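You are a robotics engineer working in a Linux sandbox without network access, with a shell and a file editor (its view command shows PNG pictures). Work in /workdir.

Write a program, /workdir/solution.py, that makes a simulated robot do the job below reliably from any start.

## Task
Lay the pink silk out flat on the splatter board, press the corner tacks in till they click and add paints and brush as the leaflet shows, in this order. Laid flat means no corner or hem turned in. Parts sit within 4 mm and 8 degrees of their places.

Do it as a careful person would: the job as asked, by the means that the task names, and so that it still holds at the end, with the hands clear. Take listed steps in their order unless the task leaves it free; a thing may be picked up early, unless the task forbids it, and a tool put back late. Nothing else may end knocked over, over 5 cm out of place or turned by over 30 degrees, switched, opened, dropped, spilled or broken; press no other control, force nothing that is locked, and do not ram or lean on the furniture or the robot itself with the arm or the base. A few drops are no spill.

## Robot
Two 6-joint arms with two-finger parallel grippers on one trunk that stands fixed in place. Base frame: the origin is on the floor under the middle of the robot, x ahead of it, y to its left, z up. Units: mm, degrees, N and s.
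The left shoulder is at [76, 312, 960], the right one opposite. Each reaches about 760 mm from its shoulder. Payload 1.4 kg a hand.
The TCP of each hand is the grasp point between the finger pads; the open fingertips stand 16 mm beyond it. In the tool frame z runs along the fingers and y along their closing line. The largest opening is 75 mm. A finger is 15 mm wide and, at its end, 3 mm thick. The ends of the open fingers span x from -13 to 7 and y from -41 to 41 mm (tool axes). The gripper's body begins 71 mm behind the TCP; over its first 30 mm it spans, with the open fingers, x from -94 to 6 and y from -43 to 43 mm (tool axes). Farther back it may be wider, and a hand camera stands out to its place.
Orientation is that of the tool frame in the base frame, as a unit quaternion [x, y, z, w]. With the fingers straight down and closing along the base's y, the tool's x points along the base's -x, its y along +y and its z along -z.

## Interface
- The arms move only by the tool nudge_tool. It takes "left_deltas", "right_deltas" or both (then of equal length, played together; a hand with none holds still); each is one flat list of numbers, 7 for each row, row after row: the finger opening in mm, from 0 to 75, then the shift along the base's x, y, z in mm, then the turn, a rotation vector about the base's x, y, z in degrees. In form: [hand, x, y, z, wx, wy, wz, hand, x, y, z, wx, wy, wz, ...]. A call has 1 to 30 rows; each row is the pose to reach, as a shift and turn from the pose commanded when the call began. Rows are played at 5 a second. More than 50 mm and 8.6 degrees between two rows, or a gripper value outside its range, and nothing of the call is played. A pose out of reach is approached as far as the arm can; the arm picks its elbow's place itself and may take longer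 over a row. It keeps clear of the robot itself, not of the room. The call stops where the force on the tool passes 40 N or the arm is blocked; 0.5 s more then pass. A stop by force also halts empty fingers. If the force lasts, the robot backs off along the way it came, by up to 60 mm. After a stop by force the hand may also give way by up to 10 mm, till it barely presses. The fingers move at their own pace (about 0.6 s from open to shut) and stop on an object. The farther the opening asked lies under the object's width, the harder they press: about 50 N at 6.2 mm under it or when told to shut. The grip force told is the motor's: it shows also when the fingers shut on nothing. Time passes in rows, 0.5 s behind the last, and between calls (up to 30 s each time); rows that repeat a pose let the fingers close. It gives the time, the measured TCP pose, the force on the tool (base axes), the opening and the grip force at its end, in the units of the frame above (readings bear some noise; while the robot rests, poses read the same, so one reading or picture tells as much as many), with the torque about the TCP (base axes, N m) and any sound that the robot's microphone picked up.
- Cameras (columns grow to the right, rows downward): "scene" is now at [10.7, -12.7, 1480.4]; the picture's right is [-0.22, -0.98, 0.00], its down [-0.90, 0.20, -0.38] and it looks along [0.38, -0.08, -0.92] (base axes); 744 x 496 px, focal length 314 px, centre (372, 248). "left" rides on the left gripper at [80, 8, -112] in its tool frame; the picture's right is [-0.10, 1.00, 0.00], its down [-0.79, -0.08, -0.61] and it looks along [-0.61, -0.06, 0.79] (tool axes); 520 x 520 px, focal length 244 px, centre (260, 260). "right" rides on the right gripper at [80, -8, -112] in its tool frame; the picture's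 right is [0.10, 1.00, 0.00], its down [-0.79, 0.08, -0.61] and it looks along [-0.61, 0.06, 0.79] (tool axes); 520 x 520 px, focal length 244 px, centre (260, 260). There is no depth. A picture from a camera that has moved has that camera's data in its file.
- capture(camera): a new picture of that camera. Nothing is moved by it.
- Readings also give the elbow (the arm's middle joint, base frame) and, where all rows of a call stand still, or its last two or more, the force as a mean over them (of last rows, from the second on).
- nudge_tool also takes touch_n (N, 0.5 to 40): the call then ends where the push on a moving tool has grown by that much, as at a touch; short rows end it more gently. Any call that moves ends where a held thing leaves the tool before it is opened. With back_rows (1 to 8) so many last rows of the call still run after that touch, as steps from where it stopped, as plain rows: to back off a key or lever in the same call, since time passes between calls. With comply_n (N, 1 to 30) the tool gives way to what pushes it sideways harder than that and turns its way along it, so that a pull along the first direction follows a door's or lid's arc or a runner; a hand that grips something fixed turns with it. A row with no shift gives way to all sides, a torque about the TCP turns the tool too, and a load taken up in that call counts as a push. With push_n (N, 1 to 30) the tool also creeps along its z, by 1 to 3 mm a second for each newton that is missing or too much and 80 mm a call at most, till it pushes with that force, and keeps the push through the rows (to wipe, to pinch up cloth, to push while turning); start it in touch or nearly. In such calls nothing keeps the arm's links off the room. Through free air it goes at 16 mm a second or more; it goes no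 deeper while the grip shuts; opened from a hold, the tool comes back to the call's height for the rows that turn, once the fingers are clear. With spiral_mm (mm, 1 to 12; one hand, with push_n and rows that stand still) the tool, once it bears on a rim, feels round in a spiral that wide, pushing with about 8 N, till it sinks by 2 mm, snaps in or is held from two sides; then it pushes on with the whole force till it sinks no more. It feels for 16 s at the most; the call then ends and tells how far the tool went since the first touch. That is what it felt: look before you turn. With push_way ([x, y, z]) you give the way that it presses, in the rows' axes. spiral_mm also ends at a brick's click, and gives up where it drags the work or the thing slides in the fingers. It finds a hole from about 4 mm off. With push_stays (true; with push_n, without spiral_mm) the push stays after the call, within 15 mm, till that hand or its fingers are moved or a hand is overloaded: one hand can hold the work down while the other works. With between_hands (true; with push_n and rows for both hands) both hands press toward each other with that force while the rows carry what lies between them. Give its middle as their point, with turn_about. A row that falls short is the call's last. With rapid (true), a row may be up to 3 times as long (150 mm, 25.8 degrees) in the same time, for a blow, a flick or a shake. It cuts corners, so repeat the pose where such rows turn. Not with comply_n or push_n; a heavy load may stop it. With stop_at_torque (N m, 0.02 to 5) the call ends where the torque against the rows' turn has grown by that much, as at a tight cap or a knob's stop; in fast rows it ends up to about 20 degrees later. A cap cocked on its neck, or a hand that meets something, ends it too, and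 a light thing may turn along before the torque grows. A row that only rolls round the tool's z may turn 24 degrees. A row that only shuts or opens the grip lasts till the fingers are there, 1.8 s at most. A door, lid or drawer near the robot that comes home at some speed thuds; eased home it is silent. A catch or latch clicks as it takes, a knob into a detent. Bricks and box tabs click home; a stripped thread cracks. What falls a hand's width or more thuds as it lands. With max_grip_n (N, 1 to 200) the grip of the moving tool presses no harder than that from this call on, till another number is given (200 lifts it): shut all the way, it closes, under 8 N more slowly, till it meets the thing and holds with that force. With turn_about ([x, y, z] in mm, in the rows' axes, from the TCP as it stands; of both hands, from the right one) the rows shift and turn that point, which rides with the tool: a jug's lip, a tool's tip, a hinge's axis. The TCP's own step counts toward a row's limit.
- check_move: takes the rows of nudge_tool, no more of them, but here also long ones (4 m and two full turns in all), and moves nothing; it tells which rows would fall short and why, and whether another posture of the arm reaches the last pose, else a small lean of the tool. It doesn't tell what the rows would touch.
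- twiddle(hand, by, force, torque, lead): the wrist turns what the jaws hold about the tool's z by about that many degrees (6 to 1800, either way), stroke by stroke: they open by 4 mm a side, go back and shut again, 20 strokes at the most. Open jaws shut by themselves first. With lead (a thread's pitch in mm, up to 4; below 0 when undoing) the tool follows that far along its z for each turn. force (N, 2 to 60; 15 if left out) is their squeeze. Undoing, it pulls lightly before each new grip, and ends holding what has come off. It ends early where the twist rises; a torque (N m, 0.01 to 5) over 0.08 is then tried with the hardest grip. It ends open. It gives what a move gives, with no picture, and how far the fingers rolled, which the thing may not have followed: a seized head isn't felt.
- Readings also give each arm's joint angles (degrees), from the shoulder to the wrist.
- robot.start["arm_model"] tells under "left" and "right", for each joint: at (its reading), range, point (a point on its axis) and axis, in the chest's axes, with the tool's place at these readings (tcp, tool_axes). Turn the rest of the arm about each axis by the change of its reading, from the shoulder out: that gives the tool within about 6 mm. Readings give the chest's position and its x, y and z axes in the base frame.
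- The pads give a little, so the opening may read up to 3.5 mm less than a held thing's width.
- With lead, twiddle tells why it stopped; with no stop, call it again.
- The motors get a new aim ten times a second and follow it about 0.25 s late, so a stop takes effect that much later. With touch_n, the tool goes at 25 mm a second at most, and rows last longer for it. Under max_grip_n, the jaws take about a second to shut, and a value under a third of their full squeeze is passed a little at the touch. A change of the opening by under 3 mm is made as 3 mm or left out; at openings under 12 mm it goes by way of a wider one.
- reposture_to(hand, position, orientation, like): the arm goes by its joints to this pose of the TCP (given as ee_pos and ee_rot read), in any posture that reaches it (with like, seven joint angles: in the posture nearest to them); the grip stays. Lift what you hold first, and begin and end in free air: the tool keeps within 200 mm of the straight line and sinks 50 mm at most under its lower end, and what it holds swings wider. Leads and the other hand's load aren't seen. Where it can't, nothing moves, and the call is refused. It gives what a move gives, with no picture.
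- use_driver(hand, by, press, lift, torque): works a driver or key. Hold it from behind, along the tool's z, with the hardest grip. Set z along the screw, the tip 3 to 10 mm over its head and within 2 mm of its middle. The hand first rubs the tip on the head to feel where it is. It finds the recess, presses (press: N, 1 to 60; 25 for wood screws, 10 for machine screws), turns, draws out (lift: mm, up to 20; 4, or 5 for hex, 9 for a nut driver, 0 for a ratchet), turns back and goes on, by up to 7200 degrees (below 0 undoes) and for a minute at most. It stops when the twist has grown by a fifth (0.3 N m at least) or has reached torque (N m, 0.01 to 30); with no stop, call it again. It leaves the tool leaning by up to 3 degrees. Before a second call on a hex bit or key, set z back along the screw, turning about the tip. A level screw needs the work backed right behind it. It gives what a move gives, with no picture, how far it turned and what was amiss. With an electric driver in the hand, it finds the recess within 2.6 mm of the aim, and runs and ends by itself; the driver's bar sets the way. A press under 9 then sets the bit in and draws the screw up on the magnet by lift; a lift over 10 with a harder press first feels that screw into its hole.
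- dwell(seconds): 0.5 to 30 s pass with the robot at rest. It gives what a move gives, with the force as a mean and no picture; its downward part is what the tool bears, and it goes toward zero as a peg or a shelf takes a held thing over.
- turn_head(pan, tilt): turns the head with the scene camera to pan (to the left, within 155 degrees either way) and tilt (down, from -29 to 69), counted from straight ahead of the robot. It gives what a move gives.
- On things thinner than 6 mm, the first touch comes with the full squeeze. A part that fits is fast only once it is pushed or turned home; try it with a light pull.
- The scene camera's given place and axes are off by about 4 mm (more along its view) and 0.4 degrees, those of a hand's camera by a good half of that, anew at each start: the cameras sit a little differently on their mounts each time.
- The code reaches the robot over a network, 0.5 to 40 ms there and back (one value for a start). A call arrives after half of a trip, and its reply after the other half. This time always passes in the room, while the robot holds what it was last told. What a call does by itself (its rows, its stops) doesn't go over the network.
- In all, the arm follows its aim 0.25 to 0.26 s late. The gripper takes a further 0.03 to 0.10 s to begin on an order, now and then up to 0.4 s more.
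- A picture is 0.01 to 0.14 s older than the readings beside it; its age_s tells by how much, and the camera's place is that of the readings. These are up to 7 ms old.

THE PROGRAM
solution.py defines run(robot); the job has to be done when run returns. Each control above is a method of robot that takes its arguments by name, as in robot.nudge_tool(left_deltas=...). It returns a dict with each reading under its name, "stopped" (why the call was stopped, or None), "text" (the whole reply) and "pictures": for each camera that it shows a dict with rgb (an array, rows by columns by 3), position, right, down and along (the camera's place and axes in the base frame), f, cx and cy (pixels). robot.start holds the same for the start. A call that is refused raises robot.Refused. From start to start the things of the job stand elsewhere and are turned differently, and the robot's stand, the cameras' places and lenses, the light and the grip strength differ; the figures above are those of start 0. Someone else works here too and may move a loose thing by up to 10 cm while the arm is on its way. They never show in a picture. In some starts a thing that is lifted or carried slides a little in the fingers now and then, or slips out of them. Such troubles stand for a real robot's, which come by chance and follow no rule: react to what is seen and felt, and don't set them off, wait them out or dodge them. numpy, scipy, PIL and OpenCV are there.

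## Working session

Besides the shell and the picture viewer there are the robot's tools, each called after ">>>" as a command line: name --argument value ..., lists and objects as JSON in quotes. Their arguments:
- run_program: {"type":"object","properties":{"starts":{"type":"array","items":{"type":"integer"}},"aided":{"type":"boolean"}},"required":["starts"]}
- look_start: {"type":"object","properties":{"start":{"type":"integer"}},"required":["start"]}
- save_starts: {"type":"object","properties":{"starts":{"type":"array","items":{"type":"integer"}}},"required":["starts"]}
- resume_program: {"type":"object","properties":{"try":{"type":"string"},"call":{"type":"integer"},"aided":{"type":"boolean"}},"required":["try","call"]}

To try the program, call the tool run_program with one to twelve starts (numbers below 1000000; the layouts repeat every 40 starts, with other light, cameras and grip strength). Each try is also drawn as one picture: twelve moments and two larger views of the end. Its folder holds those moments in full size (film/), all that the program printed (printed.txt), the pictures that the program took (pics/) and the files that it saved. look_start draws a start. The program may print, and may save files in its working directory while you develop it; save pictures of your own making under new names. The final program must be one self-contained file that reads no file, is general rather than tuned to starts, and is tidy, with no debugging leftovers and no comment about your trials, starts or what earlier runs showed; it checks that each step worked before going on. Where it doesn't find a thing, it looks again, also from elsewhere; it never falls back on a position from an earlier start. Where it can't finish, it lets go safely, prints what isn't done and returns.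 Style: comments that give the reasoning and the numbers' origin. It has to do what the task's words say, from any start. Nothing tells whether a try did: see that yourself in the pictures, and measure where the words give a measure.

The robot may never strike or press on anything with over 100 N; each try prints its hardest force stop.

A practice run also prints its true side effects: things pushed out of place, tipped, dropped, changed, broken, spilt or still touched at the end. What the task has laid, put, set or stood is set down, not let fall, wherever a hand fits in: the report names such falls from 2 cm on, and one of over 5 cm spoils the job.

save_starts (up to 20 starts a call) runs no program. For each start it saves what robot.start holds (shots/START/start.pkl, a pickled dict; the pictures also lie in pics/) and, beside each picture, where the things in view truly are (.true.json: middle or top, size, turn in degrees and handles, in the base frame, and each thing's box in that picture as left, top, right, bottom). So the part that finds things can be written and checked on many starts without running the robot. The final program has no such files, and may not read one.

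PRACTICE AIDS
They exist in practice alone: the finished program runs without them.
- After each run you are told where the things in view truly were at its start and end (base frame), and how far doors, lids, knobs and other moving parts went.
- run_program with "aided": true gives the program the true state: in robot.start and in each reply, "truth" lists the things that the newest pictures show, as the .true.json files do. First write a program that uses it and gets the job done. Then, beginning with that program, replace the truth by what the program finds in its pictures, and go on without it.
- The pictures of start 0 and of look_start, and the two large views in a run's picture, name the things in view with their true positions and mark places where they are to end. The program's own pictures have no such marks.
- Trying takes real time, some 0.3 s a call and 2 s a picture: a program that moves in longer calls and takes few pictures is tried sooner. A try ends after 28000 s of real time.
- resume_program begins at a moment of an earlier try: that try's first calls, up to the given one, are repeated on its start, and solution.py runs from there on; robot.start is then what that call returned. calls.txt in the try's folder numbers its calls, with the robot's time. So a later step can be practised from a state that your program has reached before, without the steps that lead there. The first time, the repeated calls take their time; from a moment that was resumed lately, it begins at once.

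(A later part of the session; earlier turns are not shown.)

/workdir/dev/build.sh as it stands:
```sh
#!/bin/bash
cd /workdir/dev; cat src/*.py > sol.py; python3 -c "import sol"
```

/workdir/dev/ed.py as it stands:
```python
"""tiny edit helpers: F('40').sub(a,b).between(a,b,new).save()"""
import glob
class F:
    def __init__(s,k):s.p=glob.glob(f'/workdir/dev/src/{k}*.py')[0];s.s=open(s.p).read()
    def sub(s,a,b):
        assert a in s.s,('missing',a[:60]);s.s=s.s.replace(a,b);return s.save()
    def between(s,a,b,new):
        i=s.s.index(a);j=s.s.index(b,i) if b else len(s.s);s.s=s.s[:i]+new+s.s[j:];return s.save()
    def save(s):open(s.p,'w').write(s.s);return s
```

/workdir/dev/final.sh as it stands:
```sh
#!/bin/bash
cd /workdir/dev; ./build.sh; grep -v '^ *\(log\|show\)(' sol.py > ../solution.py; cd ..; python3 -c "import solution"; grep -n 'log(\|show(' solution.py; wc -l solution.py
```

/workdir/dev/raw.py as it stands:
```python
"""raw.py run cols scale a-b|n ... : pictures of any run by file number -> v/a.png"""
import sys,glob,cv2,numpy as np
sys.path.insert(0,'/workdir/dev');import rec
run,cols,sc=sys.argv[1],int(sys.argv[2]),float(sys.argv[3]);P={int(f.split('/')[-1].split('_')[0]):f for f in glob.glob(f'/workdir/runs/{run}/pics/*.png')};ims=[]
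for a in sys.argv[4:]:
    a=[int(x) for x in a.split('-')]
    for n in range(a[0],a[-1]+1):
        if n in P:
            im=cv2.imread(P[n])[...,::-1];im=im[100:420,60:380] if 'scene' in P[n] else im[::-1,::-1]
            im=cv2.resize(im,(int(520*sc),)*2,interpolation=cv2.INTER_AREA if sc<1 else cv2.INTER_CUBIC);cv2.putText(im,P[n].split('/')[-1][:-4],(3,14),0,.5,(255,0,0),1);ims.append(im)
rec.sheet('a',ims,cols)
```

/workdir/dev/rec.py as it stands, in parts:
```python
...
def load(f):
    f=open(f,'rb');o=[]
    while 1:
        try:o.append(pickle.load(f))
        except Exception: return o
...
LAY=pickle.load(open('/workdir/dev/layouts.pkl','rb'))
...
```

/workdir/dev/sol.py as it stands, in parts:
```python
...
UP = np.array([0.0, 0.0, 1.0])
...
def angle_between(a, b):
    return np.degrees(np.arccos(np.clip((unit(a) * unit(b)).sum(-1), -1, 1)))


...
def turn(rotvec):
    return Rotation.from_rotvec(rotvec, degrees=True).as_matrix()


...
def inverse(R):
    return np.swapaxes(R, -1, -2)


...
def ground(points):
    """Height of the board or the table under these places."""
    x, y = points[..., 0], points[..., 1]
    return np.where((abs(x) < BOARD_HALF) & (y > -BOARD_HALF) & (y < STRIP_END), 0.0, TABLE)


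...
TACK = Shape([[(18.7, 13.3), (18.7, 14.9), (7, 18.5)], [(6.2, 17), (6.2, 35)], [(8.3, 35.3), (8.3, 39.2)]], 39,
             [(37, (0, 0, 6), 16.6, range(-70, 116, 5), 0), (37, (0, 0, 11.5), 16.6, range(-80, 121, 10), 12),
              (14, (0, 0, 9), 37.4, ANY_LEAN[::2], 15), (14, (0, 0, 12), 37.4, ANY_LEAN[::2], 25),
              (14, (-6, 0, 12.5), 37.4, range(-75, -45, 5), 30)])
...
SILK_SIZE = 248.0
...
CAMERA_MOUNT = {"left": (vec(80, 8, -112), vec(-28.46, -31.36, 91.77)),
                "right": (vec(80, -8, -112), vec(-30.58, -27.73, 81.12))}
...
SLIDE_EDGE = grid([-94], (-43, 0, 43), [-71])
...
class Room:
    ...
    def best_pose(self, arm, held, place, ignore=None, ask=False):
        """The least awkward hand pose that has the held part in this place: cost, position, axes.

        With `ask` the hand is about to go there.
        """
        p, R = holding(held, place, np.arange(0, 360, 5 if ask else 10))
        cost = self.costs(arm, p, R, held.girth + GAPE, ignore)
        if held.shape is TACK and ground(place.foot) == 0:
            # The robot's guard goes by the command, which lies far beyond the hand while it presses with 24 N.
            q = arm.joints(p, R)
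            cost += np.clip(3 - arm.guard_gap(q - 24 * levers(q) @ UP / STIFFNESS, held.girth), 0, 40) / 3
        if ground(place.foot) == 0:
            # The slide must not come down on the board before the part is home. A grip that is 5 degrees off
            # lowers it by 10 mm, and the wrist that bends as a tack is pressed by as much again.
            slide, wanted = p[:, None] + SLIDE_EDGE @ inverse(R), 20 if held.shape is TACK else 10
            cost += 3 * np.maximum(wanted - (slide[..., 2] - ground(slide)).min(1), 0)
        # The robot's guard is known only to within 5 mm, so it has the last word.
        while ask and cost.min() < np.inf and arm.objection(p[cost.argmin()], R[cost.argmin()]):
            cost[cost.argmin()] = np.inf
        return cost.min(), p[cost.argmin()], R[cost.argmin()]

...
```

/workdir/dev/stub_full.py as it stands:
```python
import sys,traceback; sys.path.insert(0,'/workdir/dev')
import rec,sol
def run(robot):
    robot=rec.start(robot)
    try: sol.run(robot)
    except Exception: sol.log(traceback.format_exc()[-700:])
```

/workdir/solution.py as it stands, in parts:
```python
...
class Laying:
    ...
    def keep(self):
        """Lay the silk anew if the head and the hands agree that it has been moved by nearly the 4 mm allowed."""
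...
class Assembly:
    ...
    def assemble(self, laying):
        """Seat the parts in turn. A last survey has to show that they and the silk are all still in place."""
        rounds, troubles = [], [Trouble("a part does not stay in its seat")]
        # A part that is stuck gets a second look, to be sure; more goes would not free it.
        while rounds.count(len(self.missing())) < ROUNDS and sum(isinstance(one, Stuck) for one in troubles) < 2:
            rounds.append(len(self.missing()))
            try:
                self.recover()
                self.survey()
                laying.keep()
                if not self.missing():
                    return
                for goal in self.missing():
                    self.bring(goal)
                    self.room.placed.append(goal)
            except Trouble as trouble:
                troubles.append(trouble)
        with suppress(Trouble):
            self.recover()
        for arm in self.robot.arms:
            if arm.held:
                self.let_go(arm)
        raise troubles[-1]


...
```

View /workdir/runs/065_start648/film.png

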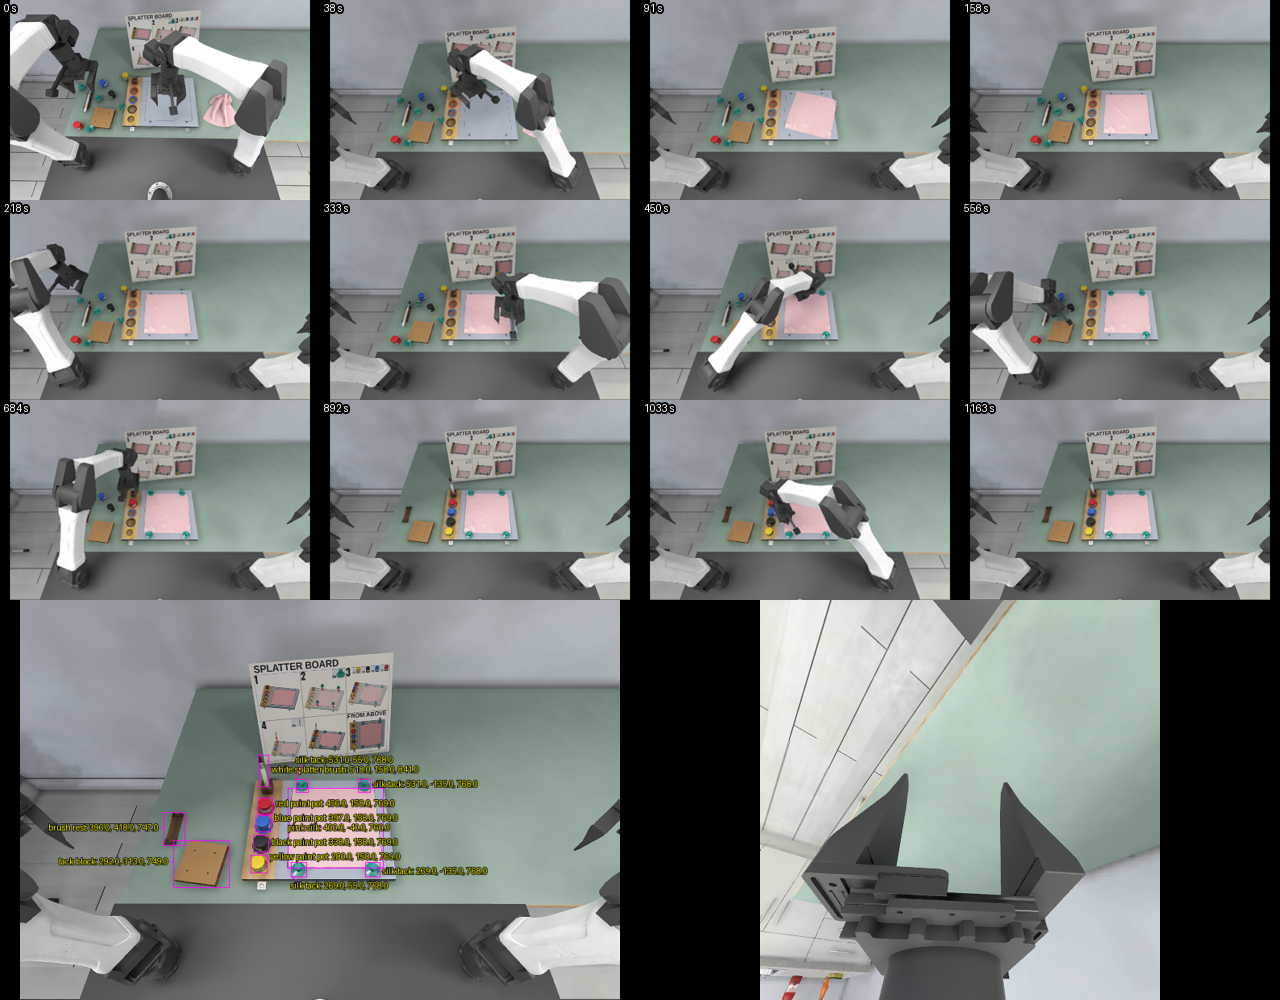

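```bash
cd /workdir/dev; ls ../runs/065_start648/pics/*.png | xargs -n1 basename | sed 's/.png//' | tr '\n' ' '; python3 raw.py 065_start648 6 0.5 249-430; head -3 ../runs/065_start648/calls.txt | cut -c1-200
```

```text
000_left 000_right 000_scene 005_scene 006_scene 009_left 011_left 013_left 016_left 018_left 021_left 026_right 028_right 030_right 033_right 035_right 038_right 040_scene 042_right 065_scene 068_left 080_scene 082_left 101_scene 103_right 118_scene 120_right 135_scene 136_scene 138_left 140_left 142_left 145_left 147_left 150_scene 153_left 155_left 158_left 162_left 176_right 177_left 178_right 181_left 182_right 202_left 203_right 207_left 209_left 212_left 220_scene 222_right 224_right 226_right 228_right 232_left 234_left 236_left 238_left 240_left 244_right 246_right 249_scene 251_left 254_left 257_left 260_left 269_right 270_left 271_right 274_left 275_right 293_left 294_right 298_left 300_left 303_left 306_left 315_right 316_left 317_right 320_left 321_right 341_left 342_right 345_left 347_left 351_left 356_left 366_right 367_left 368_right 371_left 372_right 387_left 389_left 392_left 394_left 407_right 408_left 409_right 412_left 413_right 433_left 434_right 437_left 439_left 442_left 446_left 455_right 456_left 457_right 460_left 461_right 475_left 476_right 490_left 491_right 507_left 508_right 512_left 514_left 517_left 522_left 534_right 535_left 536_right 539_left 540_right 555_left 556_right 559_left 561_left 564_left 567_left 577_right 578_left 579_right 582_left 583_right 594_left 595_right 598_left 600_left 605_left 608_left 621_right 622_left 623_right 626_left 627_right 639_left 640_right 643_left 645_left 649_left 652_left 665_right 666_left 667_right 670_left 671_right 687_left 688_right 697_scene 699_right 701_right 703_right 705_right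 708_left 710_left 712_left 714_left 716_left 718_scene 719_scene 721_left 723_left 725_left 727_left 731_right 733_right 735_right 737_right 739_scene 741_left 743_left 745_left 747_left 751_right 753_right 755_right 757_right 761_right 777_scene 779_left 781_left 783_left 785_left 789_right 791_right 793_right 795_right 798_left 813_scene 815_left 817_left 819_left 821_left 825_right 827_right 829_right 831_right 1 2.5 s nudge_tool
2 6.7 s nudge_tool
3 7.7 s turn_head
```

View /workdir/v/a.png

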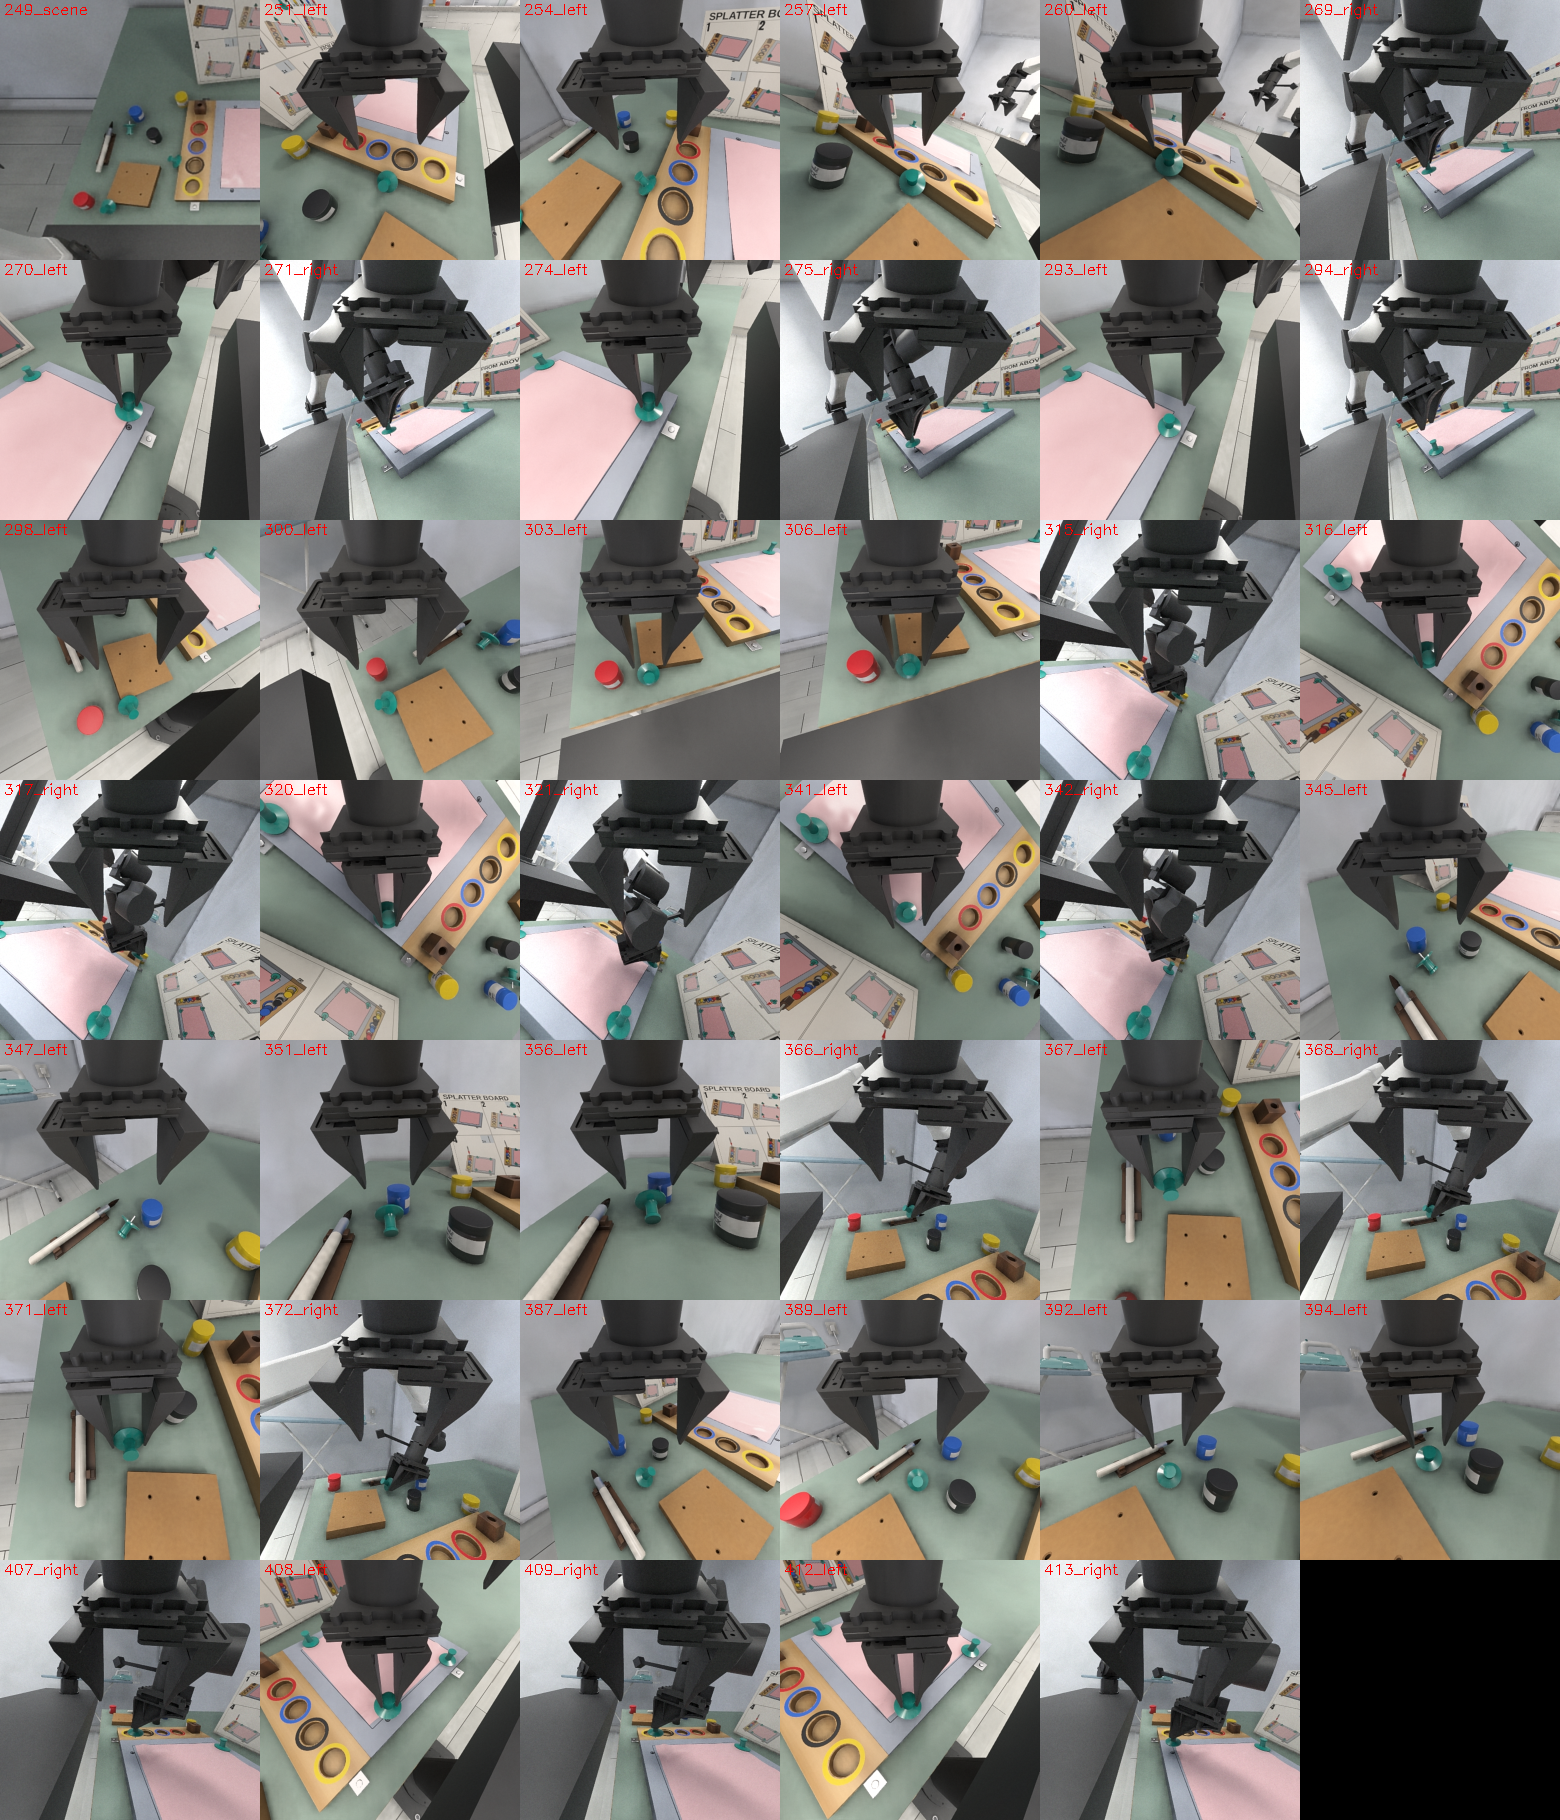

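```bash
cd /workdir/dev; python3 raw.py 065_start648 3 1.0 320 341 321 342 408 434; sed -n 305,325p ../runs/065_start648/calls.txt | tr '\n' ';'
```

```text
305 489.8 s nudge_tool;306 489.8 s capture;307 494.0 s nudge_tool;308 494.0 s capture;309 500.9 s check_move;310 503.9 s nudge_tool;311 503.9 s capture;312 504.8 s nudge_tool;313 505.6 s nudge_tool;314 506.3 s nudge_tool;315 507.0 s nudge_tool;316 507.0 s capture;317 508.5 s nudge_tool;318 509.2 s nudge_tool;319 510.6 s nudge_tool;320 511.8 s nudge_tool;321 512.9 s nudge_tool;322 512.9 s check_move;323 516.2 s nudge_tool;324 520.0 s nudge_tool;325 523.8 s nudge_tool;
```

View /workdir/v/a.png

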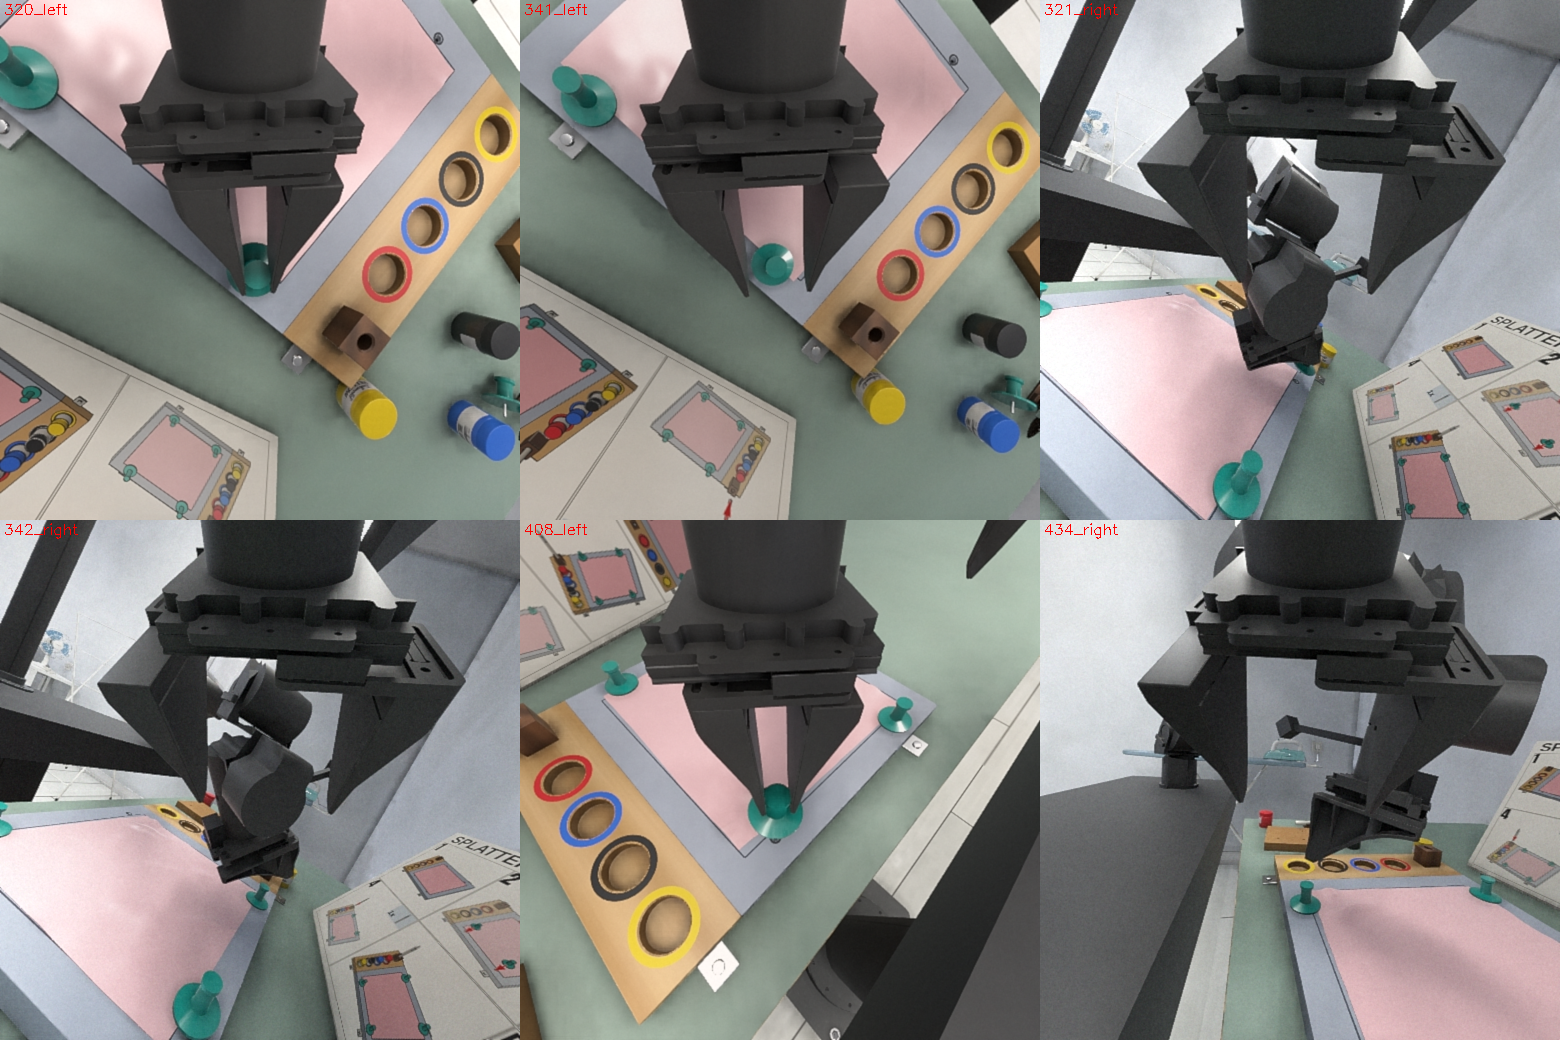

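```bash
cd /workdir/dev; cat ../runs/065_start648/pics/320_left.json; echo; python3 - <<'E'
import json,glob,numpy as np
from sol import *
def toolpose(f,name):
    j=json.load(open(f));Rc=np.column_stack([j['right'],j['down'],j['along']]);R=Rc@turn(CAMERA_MOUNT[name][1]).T
    return np.array(j['position'])-R@CAMERA_MOUNT[name][0],R
for n in (270,274,293,316,320,341,408,412,433):
    p,R=toolpose(f'/workdir/runs/065_start648/pics/{n}_left.json','left')
    s=p+SLIDE_EDGE@R.T
    print(n,p.round(),'z axis',R[:,2].round(2),'x',R[:,0].round(2),'lean',angle_between(R[:,2],-UP).round(),'slide-tcp z',(s[:,2]-p[2]).round(),s[1].round())
E
ls ../runs/065_start648; grep -n "SLIDE_EDGE" src/*.py; cat t_slide.py | head -40
```

```text
{"position": [524.6, 16.8, 951.6], "right": [0.6296, -0.7618, -0.1527], "down": [-0.7754, -0.6283, -0.0627], "along": [-0.0481, 0.1578, -0.9863], "f": 244.3, "cx": 260.0, "cy": 260.0, "age_s": 0.041}
270 [ 256. -148.  851.] z axis [ 0.06 -0.12 -0.99] x [-0.55  0.82 -0.13] lean 8.0 slide-tcp z [84. 83. 82.] [ 304. -216.  933.]
274 [ 256. -146.  819.] z axis [ 0.06 -0.13 -0.99] x [-0.55  0.82 -0.14] lean 8.0 slide-tcp z [85. 84. 83.] [ 303. -214.  903.]
293 [ 258. -145.  849.] z axis [ 0.07 -0.14 -0.99] x [-0.56  0.82 -0.16] lean 9.0 slide-tcp z [86. 85. 84.] [ 305. -212.  934.]
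316 [524.  45. 845.] z axis [ 0.49  0.42 -0.77] x [0.54 0.55 0.64] lean 40.0 slide-tcp z [-7. -6. -4.] [439. -36. 839.]
320 [522.  42. 816.] z axis [ 0.44  0.51 -0.74] x [0.58 0.47 0.67] lean 42.0 slide-tcp z [ -6. -10. -14.] [436. -39. 806.]
341 [526.  38. 842.] z axis [ 0.45  0.5  -0.74] x [0.55 0.51 0.67] lean 42.0 slide-tcp z [ -8. -10. -12.] [443. -45. 832.]
408 [264.  41. 842.] z axis [-0.11  0.07 -0.99] x [-0.75  0.65  0.13] lean 7.0 slide-tcp z [59. 58. 58.] [342. -25. 901.]
412 [263.  46. 816.] z axis [-0.12  0.04 -0.99] x [-0.74  0.66  0.12] lean 8.0 slide-tcp z [61. 59. 57.] [341. -20. 875.]
433 [274.  42. 841.] z axis [-0.14  0.03 -0.99] x [-0.74  0.66  0.13] lean 8.0 slide-tcp z [61. 58. 55.] [354. -22. 899.]
calls.txt
film
film.png
pics
printed.txt
solution.py
src/50_room.py:10:SLIDE_EDGE = grid([-94], (-43, 0, 43), [-71])
src/50_room.py:205:            slide, wanted = p[:, None] + SLIDE_EDGE @ inverse(R), 20 if held.shape is TACK else 10
import rec,sol,glob,re,sys
from sol import *
rows=[]
for d in sorted(glob.glob('/workdir/runs/0[345]*_start*')):
    try:L=open(d+'/out.txt').read().split('\n');V={x['n']:x for x in rec.load(d+'/views.pkl')}
    except Exception:continue
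    plans=[k for k,l in enumerate(L) if '] plan ' in l]+[len(L)]
    for a,b in zip(plans,plans[1:]):
        m=re.match(r'\[(\d+) .*plan (\S+) (\w+) (\S+) \[(.*?)\]',L[a])
        c=np.array(m[5].split(),float)
        if abs(abs(c[0])-131)>1 or abs(abs(c[1])-95)>1 or float(m[4])>-25:continue
        seg=L[a:b];H=[int(re.match(r'\[(\d+)',l)[1]) for l in seg if '] held <tack' in l]
        if len(H)<2:continue
        x=V.get(H[1]-1) if V.get(H[1]-1,{}).get('cam')==m[3] else V.get(H[1])
        if not x or not x.get('held'):continue
        held=Part(TACK,'teal',*x['held']);p,R=nearest_hold(held,Part(TACK,'teal',vec(c[0],c[1],-10.5)),x['tcp'][1])
        low=(p+grid((-94,),(-43,43),[-71])@R.T);hb=hand_balls(16);cb=p+hb[:,:3]@R.T
        pr=[re.search(r'pressed (\d+) \[.*?\] (\w+)',l).groups() for l in seg if '] pressed' in l]
        rows.append((low[:,2].min(),d[-14:],m[3],m[4],c[:2],round(float(atan2(-held.axis[0],-held.axis[2])),1),'low',low[low[:,2].argmin()].round(0),(cb[:,2]-hb[:,3]).min().round(1),'stirs',sum('] stir' in l for l in seg),pr,[l.split('TROUBLE')[1] for l in seg if 'TROUBLE' in l][:1]))
for r in sorted(rows,key=lambda r:r[0]):print(*r[1:])
```

```bash
cd /workdir/dev; python3 - <<'E'
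import json,glob,numpy as np
from sol import *
def toolpose(f,name):
    j=json.load(open(f));Rc=np.column_stack([j['right'],j['down'],j['along']]);R=Rc@turn(CAMERA_MOUNT[name][1]).T
    return np.array(j['position'])-R@CAMERA_MOUNT[name][0],R
import rec
for d in sorted(glob.glob('/workdir/runs/0[456]*_start*')):
    run=d.split('/')[-1]
    if run[:3] not in ('043','051','053','055','061','065'):continue
    P=sorted(glob.glob(d+'/pics/*.png'),key=lambda f:int(f.split('/')[-1].split('_')[0]))
    if not P:print(run,'no pics');continue
    k=int(run.split('start')[1])%40;B=rec.LAY[k][0]
    tail=''.join({'s':'S','l':'l','r':'r'}[f.split('_')[-1][0]] for f in P[-45:])
    lows=[]
    for f in P:
        cam=f.split('_')[-1][:-4]
        if cam=='scene':continue
        p,R=toolpose(f[:-3]+'json',cam);p=p-B
        if abs(abs(p[0])-131)<35 and abs(abs(p[1])-95)<35 and p[2]<75:
            s=p+SLIDE_EDGE@R.T;low=(s[:,2]-p[2]).min()
            if low<15:lows.append((int(f.split('/')[-1].split('_')[0]),int(low),s[1,:2].round().astype(int).tolist()))
    print(run,tail,lows)
E
```

```text
043_start404 no pics
043_start405 no pics
043_start408 no pics
043_start414 no pics
043_start417 no pics
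043_start419 no pics
043_start422 no pics
043_start423 no pics
043_start428 no pics
043_start429 no pics
043_start430 no pics
043_start433 no pics
051_start600 rlrllllrlrlrlrllllrlrlrllllrlrlrlrSrrrrlllllS []
051_start601 rllllrlrlrlrllllrlrlrlrllllrlrlrlrSrrrrlllllS []
051_start602 lrlrlrlrllllrlrlrlrlrllllrlrlrlrlrSrrrrlllllS []
051_start603 lrlrlrllllrlrlrllllrlrlrlrSrrrrlllllSllllrrrr []
051_start604 rllllrlrlrlrllllrlrlrlrllllrlrlrlrSrrrrlllllS []
051_start605 rllllrlrlrlrllllrlrlrlrllllrlrlrlrSrrrrlllllS [(456, 1, [-47, 167])]
051_start606 rlrllllrlrlrlrllllrlrlrllllrlrlrlrSrrrrlllllS []
051_start607 rllllrlrlrlrllllrlrlrlrllllrlrlrlrSrrrrlllllS []
051_start608 rllllrlrlrlrllllrlrlrlrllllrlrlrlrSrrrrlllllS [(343, -18, [-36, 156]), (433, 2, [-29, 28])]
051_start609 rllllrlrlrlrllllrlrlrlrllllrlrlrlrSrrrrlllllS [(412, -12, [-38, 168])]
051_start610 rllllrlrlrlrllllrlrlrlrllllrlrlrlrSrrrrlllllS []
051_start611 rllllrlrlrlrllllrlrlrlrllllrlrlrlrSrrrrlllllS []
053_start612 lrlrllllrlrlrlrllllrlrlrSrrrrlllllllSllllrrrr []
053_start613 rllllrlrlrlrllllrlrlrlrllllrlrlrlrSrrrrlllllS []
053_start614 rlrllllrlrlrlrllllrlrlrllllrlrlrlrSrrrrlllllS []
053_start615 rllllrlrlrlrllllrlrlrlrllllrlrlrlrSrrrrlllllS []
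053_start616 rllllrlrlrlrllllrlrlrlrllllrlrlrlrSrrrrlllllS []
053_start617 rrrrlllllllSllllrlrlrlrllllrlrlrlrSrrrrlllllS []
053_start618 SllllrlrlrlrllllrlrlrlrllllrlrlrlrSrrrrlllllS []
053_start619 rllllrlrlrlrllllrlrlrlrllllrlrlrlrSrrrrlllllS []
053_start620 rlrllllrlrlrlrllllrlrlrllllrlrlrlrSrrrrlllllS []
053_start621 rllllrlrlrlrllllrlrlrlrllllrlrlrlrSrrrrlllllS []
053_start622 lrlrlrllllrlrlrllllrlrlrlrSrrrrlllllSllllrrrr [(321, -21, [42, 36]), (325, -22, [42, 37]), (347, -23, [39, 38]), (370, -23, [39, 37]), (386, -24, [38, 38]), (401, -23, [39, 36]), (418, -24, [38, 41]), (432, -23, [41, 37]), (449, -22, [44, 36])]
053_start623 SrrrrlllllllSllSrrrrlllllllSllSrrrrlllllllSll []
055_start624 rrrrlllllllSllllrlrlrlrllllrlrlrlrSrrrrlllllS [(403, -14, [-53, 195])]
055_start625 SrrrrlllllllSllSrrrrlllllllSllSrrrrlllllllSll []
055_start626 lrlrllllrlrlrlrllllrlrlrlrSrrrrlllllSllllrrrr [(553, 11, [-20, -61])]
055_start627 rllllrlrlrlrllllrlrlrlrllllrlrlrlrSrrrrlllllS []
055_start628 rllllrlrlrlrllllrlrlrlrllllrlrlrlrSrrrrlllllS [(423, 4, [-43, 175]), (427, 0, [-42, 174])]
055_start629 rllllrlrlrlrllllrlrlrlrllllrlrlrlrSrrrrlllllS []
055_start630 rlrllllrlrlrlrllllrlrlrllllrlrlrlrSrrrrlllllS []
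055_start631 rllllrlrlrlrllllrlrlrlrllllrlrlrlrSrrrrlllllS []
055_start632 rllllrlrlrlrllllrlrlrlrllllrlrlrlrSrrrrlllllS []
055_start633 rllllrlrlrlrllllrlrlrlrllllrlrlrlrSrrrrlllllS []
055_start634 lllrrSllllrlrlrlrllrrlrlrlrlllSrrrrlllllllSll []
055_start635 lrlrllllrlrlrlrllllrlrlrlrSrrrrlllllSllllrrrr [(619, 12, [-23, -54]), (638, 10, [2, -45])]
061_start636 rllllrlrlrlrllllrlrlrlrllllrlrlrlrSrrrrlllllS []
061_start637 rllllrlrlrlrllllrlrlrlrllllrlrlrlrSrrrrlllllS []
061_start638 rlrllllrlrlrlrllllrlrlrllllrlrlrlrSrrrrlllllS []
061_start639 lllrlrlrlrllllrlrlrlrlrllllrlrlrlrSrrrrlllllS [(416, 2, [-37, 156])]
061_start640 rlrllllrlrlrlrllllrlrlrllllrlrlrlrSrrrrlllllS []
061_start641 llllllSllllSrrrrlllllllSllllSrrrrlllllllSllll []
061_start642 rllllrlrlrlrllllrlrlrlrllllrlrlrlrSrrrrlllllS []
061_start643 lrlrlrllllrlrlrllllrlrlrlrSrrrrlllllSllllrrrr []
061_start644 lrlrllllrlrlrlrllllrlrlrlrSrrrrlllllSllllrrrr []
061_start645 lllrlrlrlrllllrlrlrlrlrllllrlrlrlrSrrrrlllllS [(390, 3, [-48, 161])]
061_start646 rlrllllrlrlrlrllllrlrlrllllrlrlrlrSrrrrlllllS []
061_start647 rlllllrrSllllrrrrllrSrrrrlllllrrSllllrrrrllrr []
065_start648 rlllllSSllllrrrrSllllrrrrrSllllrrrrlSllllrrrr [(320, -13, [36, 1])]
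065_start649 rllllrlrlrlrllllrlrlrlrllllrlrlrlrSrrrrlllllS [(367, -3, [46, 7]), (385, -4, [47, 5])]
065_start650 rllllrlrlrlrllllrlrlrlrllllrlrlrlrSrrrrlllllS []
065_start651 rllllrlrlrlrllllrlrlrlrllllrlrlrlrSrrrrlllllS []
065_start652 lrlrllllrlrlrlrllllrlrlrlrSrrrrlllllSllllrrrr []
065_start653 rrrrlllllllSllrrlrlrlrlllllrlrlrlrSrrrrlllllS []
065_start654 llSllllrlrlrlrllllrlrlrllllrlrlrlrSrrrrlllllS []
065_start655 rllllrlrlrlrllllrlrlrlrllllrlrlrlrSrrrrlllllS []
065_start656 rllllrlrlrlrllllrlrlrlrllllrlrlrlrSrrrrlllllS []
065_start657 rllllrlrlrlrllllrlrlrlrllllrlrlrlrSrrrrlllllS []
065_start658 rllllrlrlrlrllllrlrlrlrllllrlrlrlrSrrrrlllllS []
065_start659 rllllrlrlrlrllllrlrlrlrllllrlrlrlrSrrrrlllllS []
```

```bash
cd /workdir/dev; cat t_plan.py
```

```text
import sys,time;sys.path.insert(0,'/workdir/dev')
import rec,sol,pickle,cv2
from sol import *
class L:pass
AX=pickle.load(open('/workdir/dev/tackaxes.pkl','rb'));ERR=pickle.load(open('/workdir/dev/errs.pkl','rb'))
def make(k,v):
    B,T=rec.LAY[k];l=L();l.reply=pickle.load(open(f'/workdir/shots/{k}/start.pkl','rb'))
    arms=[Arm(l,n) for n in HANDS]
    for j,a in enumerate(arms):
        a.base=a.base-B;a.errors=ERR[(k+5*j)%12].copy()
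        q=backward(vec(230,a.side*280,780)-ARM_BASE[a.name],tool(0,-10,0));a.errors[SEAT]-=a.pose(q)[0]+B-(230+2,a.side*280,780+2)
    room=Room(arms);room.mask(v);room.chart([v])
    for a in arms:a.q=PARKED[a.name]
    for t in T:
        n=t['name']
        if 'centre' not in t:continue
        c=vec(*t['centre'])-B
        if 'pot' in n:room.loose.append(Part(POT,n.split()[0],c-20*UP))
        if n=='silk tack':ax=sin(t['tilt'])*heading(AX.get((k,tuple(t['centre'])),0))+cos(t['tilt'])*UP;room.loose.append(Part(TACK,'teal',c-19.5*ax,ax))
        if 'white' in n:ax=heading(t['yaw']+90);room.loose.append(Part(BRUSH,'white',c-81*ax,ax));room.note_rest(room.loose[-1])
        if 'block' in n:room.seen=room.block;room.block=[Solid(c,(55,55,9),rot('z',t['yaw']))]
    room.to_leaflet=np.float32(Solid((400,40-50*(k in(17,32)),0),(215,210,500)).distance(WORK_AREA.points))
    return room
def rebare(room):
    X=WORK_AREA.points;room.bare=WORK_AREA.depth((X[...,2]<0)&(X[...,0]>-212)&(X[...,1]<525)&(room.to_leaflet>0)&(np.min([o.distance(X+5*UP) for o in room.block+room.rest+[p.solid() for p in room.loose]],0)>5))
if __name__=='__main__':
  for k,v in rec.scenes([int(a) for a in sys.argv[1:]] or range(40)):
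    room=make(k,v);s='';t0=time.time();rebare(room)
    for goal in GOALS[:int(__import__("os").environ.get("N",9))]:
        parts=[p for p in room.loose if p.name==goal.name]
        if not parts: s+=' |none';continue
        part=parts[0] if len(parts)==1 else min(parts,key=lambda p:room.plan(p,goal)[0])
        s+=' |'+part.colour[:3]*(part.shape is not TACK)
        for leg in range(3):
            c,arm,held,to=room.plan(part,goal)
            if c==np.inf:s+=f' XXXX{(part.centre+rec.LAY[k][0])[:2].round()}';break
            s+=f' {arm.name[0]}{atan2(-held.axis[0],-held.axis[2]):.0f}'+'D'*(held.girth==37.4)+(f'({c:.0f})' if leg==0 else '')
            room.loose.remove(part);part=to;room.loose.append(part)
            if to is goal:break
        room.loose.remove(part);room.placed.append(goal)
    print(k,f'{time.time()-t0:.0f}s',s,flush=True)
```

```bash
cd /workdir/dev; (N=4 timeout 570 python3 t_plan.py > /tmp/o/p_before.txt 2>&1 &) ; sleep 10
python3 - <<'E'
from ed import F
F('50').sub('''            # The slide must not come down on the board before the part is home. A grip that is 5 degrees off
            # lowers it by 10 mm, and the wrist that bends as a tack is pressed by as much again.
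            slide, wanted = p[:, None] + SLIDE_EDGE @ inverse(R), 20 if held.shape is TACK else 10
            cost += 3 * np.maximum(wanted - (slide[..., 2] - ground(slide)).min(1), 0)
''','''            # The slide must not come down on the board before the part is home. A grip that is 5 degrees off
            # lowers it by 10 mm, and the wrist that bends as a tack is pressed by as much again. Over the silk,
            # which a mere touch would shift, it keeps another 10 mm to spare.
            slide = p[:, None] + SLIDE_EDGE @ inverse(R)
            wanted = 10 + 10 * (held.shape is TACK) + 10 * (abs(slide[..., :2]).max(-1) < SILK_SIZE / 2)
            cost += 3 * np.maximum(wanted - slide[..., 2] + ground(slide), 0).max(1)
''')
E
./build.sh; N=4 timeout 560 python3 t_plan.py > /tmp/o/p_after.txt 2>&1; sleep 3; wc -l /tmp/o/p_*.txt; diff <(sed 's/ [0-9]*s / /' /tmp/o/p_before.txt) <(sed 's/ [0-9]*s / /' /tmp/o/p_after.txt); grep -- '-[3-7][05]' /tmp/o/p_after.txt
```

```text
  13 /tmp/o/p_after.txt
  14 /tmp/o/p_before.txt
  27 total
9c9
< 8  | l45(4) | l10(3) | l40(6) | l-40(7)
---
> 8  | l45(4) | l10(3) | l40(6) | l-40(8)
14d13
< 13  | r50(4) | l35(4) | r55(7) | l-40(8)
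5 43s  | r40(4) | l45(3) | r55(5) | l-35(7)
8 35s  | l45(4) | l10(3) | l40(6) | l-40(8)
9 32s  | r45(4) | l45(4) | l40(5) | l-40(7)
```

```bash
cd /workdir/dev; python3 - <<'E'
from ed import F
F('70').sub('''                    self.room.placed.append(goal)
            except Trouble as trouble:
''','''                    self.room.placed.append(goal)
                    if goal.shape is TACK:
                        # If that has shifted the silk, it is put right before the job goes on.
                        laying.keep()
            except Trouble as trouble:
''')
E
./build.sh; cp stub_full.py ../solution.py
```

```text
(no output)
```

>>> run_program --starts '[648,649]' --aided true

```text
start 648: the program ran to its end; ended at 1035 s after 710 calls; force stops 0; side effects: none; picture: runs/066_start648/film.png
truly, at the start (base frame, mm): pink silk middle [363.0, -341.0, 757.0], its own corners [[389.0, -279.0, 740.0], [402.0, -408.0, 740.0], [293.0, -440.0, 740.0], [297.0, -228.0, 742.0]], 43% lying open; splatter board top [400.0, -40.0, 760.0], turned -90.0 degrees; red paint pot middle [242.0, 426.0, 760.0], turned -167.0 degrees; blue paint pot middle [504.0, 349.0, 760.0], turned 61.0 degrees; black paint pot middle [430.0, 284.0, 760.0], turned 164.0 degrees; yellow paint pot middle [558.0, 221.0, 760.0], turned -23.0 degrees; white splatter brush middle [403.0, 418.0, 754.0], turned -89.0 degrees; silk tack middle [354.0, 213.0, 757.0], turned -54.0 degrees; silk tack middle [407.0, 357.0, 759.0], turned -134.0 degrees; silk tack middle [227.0, 365.0, 756.0], turned -20.0 degrees; silk tack middle [481.0, 477.0, 759.0], turned -93.0 degrees; tack block middle [290.0, 313.0, 749.0], turned -96.0 degrees; brush rest middle [397.0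, 419.0, 747.0], turned -89.0 degrees
truly, at the end (base frame, mm): pink silk middle [401.0, -41.0, 761.0], its own corners [[525.0, 84.0, 760.0], [524.0, -164.0, 760.0], [278.0, -165.0, 763.0], [276.0, 83.0, 761.0]], 100% lying open; splatter board top [400.0, -40.0, 760.0], turned -90.0 degrees; red paint pot middle [454.0, 158.0, 769.0], turned -136.0 degrees; blue paint pot middle [396.0, 158.0, 769.0], turned 81.0 degrees; black paint pot middle [339.0, 158.0, 769.0], turned 154.0 degrees; yellow paint pot middle [281.0, 159.0, 769.0], turned -93.0 degrees; white splatter brush middle [518.0, 157.0, 841.0], turned -141.0 degrees; silk tack middle [531.0, 55.0, 768.0], turned -54.0 degrees; silk tack middle [269.0, -135.0, 768.0], turned 157.0 degrees; silk tack middle [269.0, 55.0, 768.0], turned 28.0 degrees; silk tack middle [531.0, -135.0, 768.0], turned -153.0 degrees; tack block middle [291.0, 313.0, 749.0], turned -97.0 degrees; brush rest middle [397.0, 419.0, 747.0], turned -89.0 degrees

start 649: the program ran to its end; ended at 1066 s after 726 calls; force stops 0; side effects: none; picture: runs/066_start649/film.png
truly, at the start (base frame, mm): pink silk middle [363.0, -341.0, 757.0], its own corners [[389.0, -279.0, 740.0], [402.0, -409.0, 740.0], [293.0, -441.0, 740.0], [297.0, -228.0, 742.0]], 43% lying open; splatter board top [400.0, -40.0, 760.0], turned -90.0 degrees; red paint pot middle [474.0, 332.0, 760.0], turned 143.0 degrees; blue paint pot middle [549.0, 405.0, 760.0], turned -168.0 degrees; black paint pot middle [408.0, 356.0, 760.0], turned -23.0 degrees; yellow paint pot middle [240.0, 436.0, 760.0], turned -78.0 degrees; white splatter brush middle [376.0, 425.0, 754.0], turned -106.0 degrees; silk tack middle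 [275.0, 215.0, 757.0], turned -6.0 degrees; silk tack middle [226.0, 336.0, 756.0], turned 62.0 degrees; silk tack middle [556.0, 253.0, 759.0], turned 94.0 degrees; silk tack middle [414.0, 222.0, 759.0], turned 118.0 degrees; brush rest middle [370.0, 427.0, 747.0], turned -106.0 degrees; tack block middle [296.0, 312.0, 749.0], turned -91.0 degrees
truly, at the end (base frame, mm): pink silk middle [400.0, -41.0, 761.0], its own corners [[524.0, 83.0, 760.0], [524.0, -164.0, 760.0], [276.0, -164.0, 760.0], [277.0, 83.0, 761.0]], 100% lying open; splatter board top [400.0, -40.0, 760.0], turned -90.0 degrees; red paint pot middle [454.0, 158.0, 769.0], turned 168.0 degrees; blue paint pot middle [396.0, 158.0, 769.0], turned 171.0 degrees; black paint pot middle [338.0, 158.0, 769.0], turned 66.0 degrees; yellow paint pot middle [281.0, 158.0, 769.0], turned -47.0 degrees; white splatter brush middle [518.0, 157.0, 841.0], turned -141.0 degrees; silk tack middle [531.0, 55.0, 768.0], turned -125.0 degrees; silk tack middle [269.0, 55.0, 768.0], turned 88.0 degrees; silk tack middle [531.0, -135.0, 768.0], turned 67.0 degrees; silk tack middle [269.0, -135.0, 768.0], turned 83.0 degrees; brush rest middle [370.0, 427.0, 747.0], turned -106.0 degrees; tack block middle [296.0, 312.0, 749.0], turned -91.0 degrees
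```

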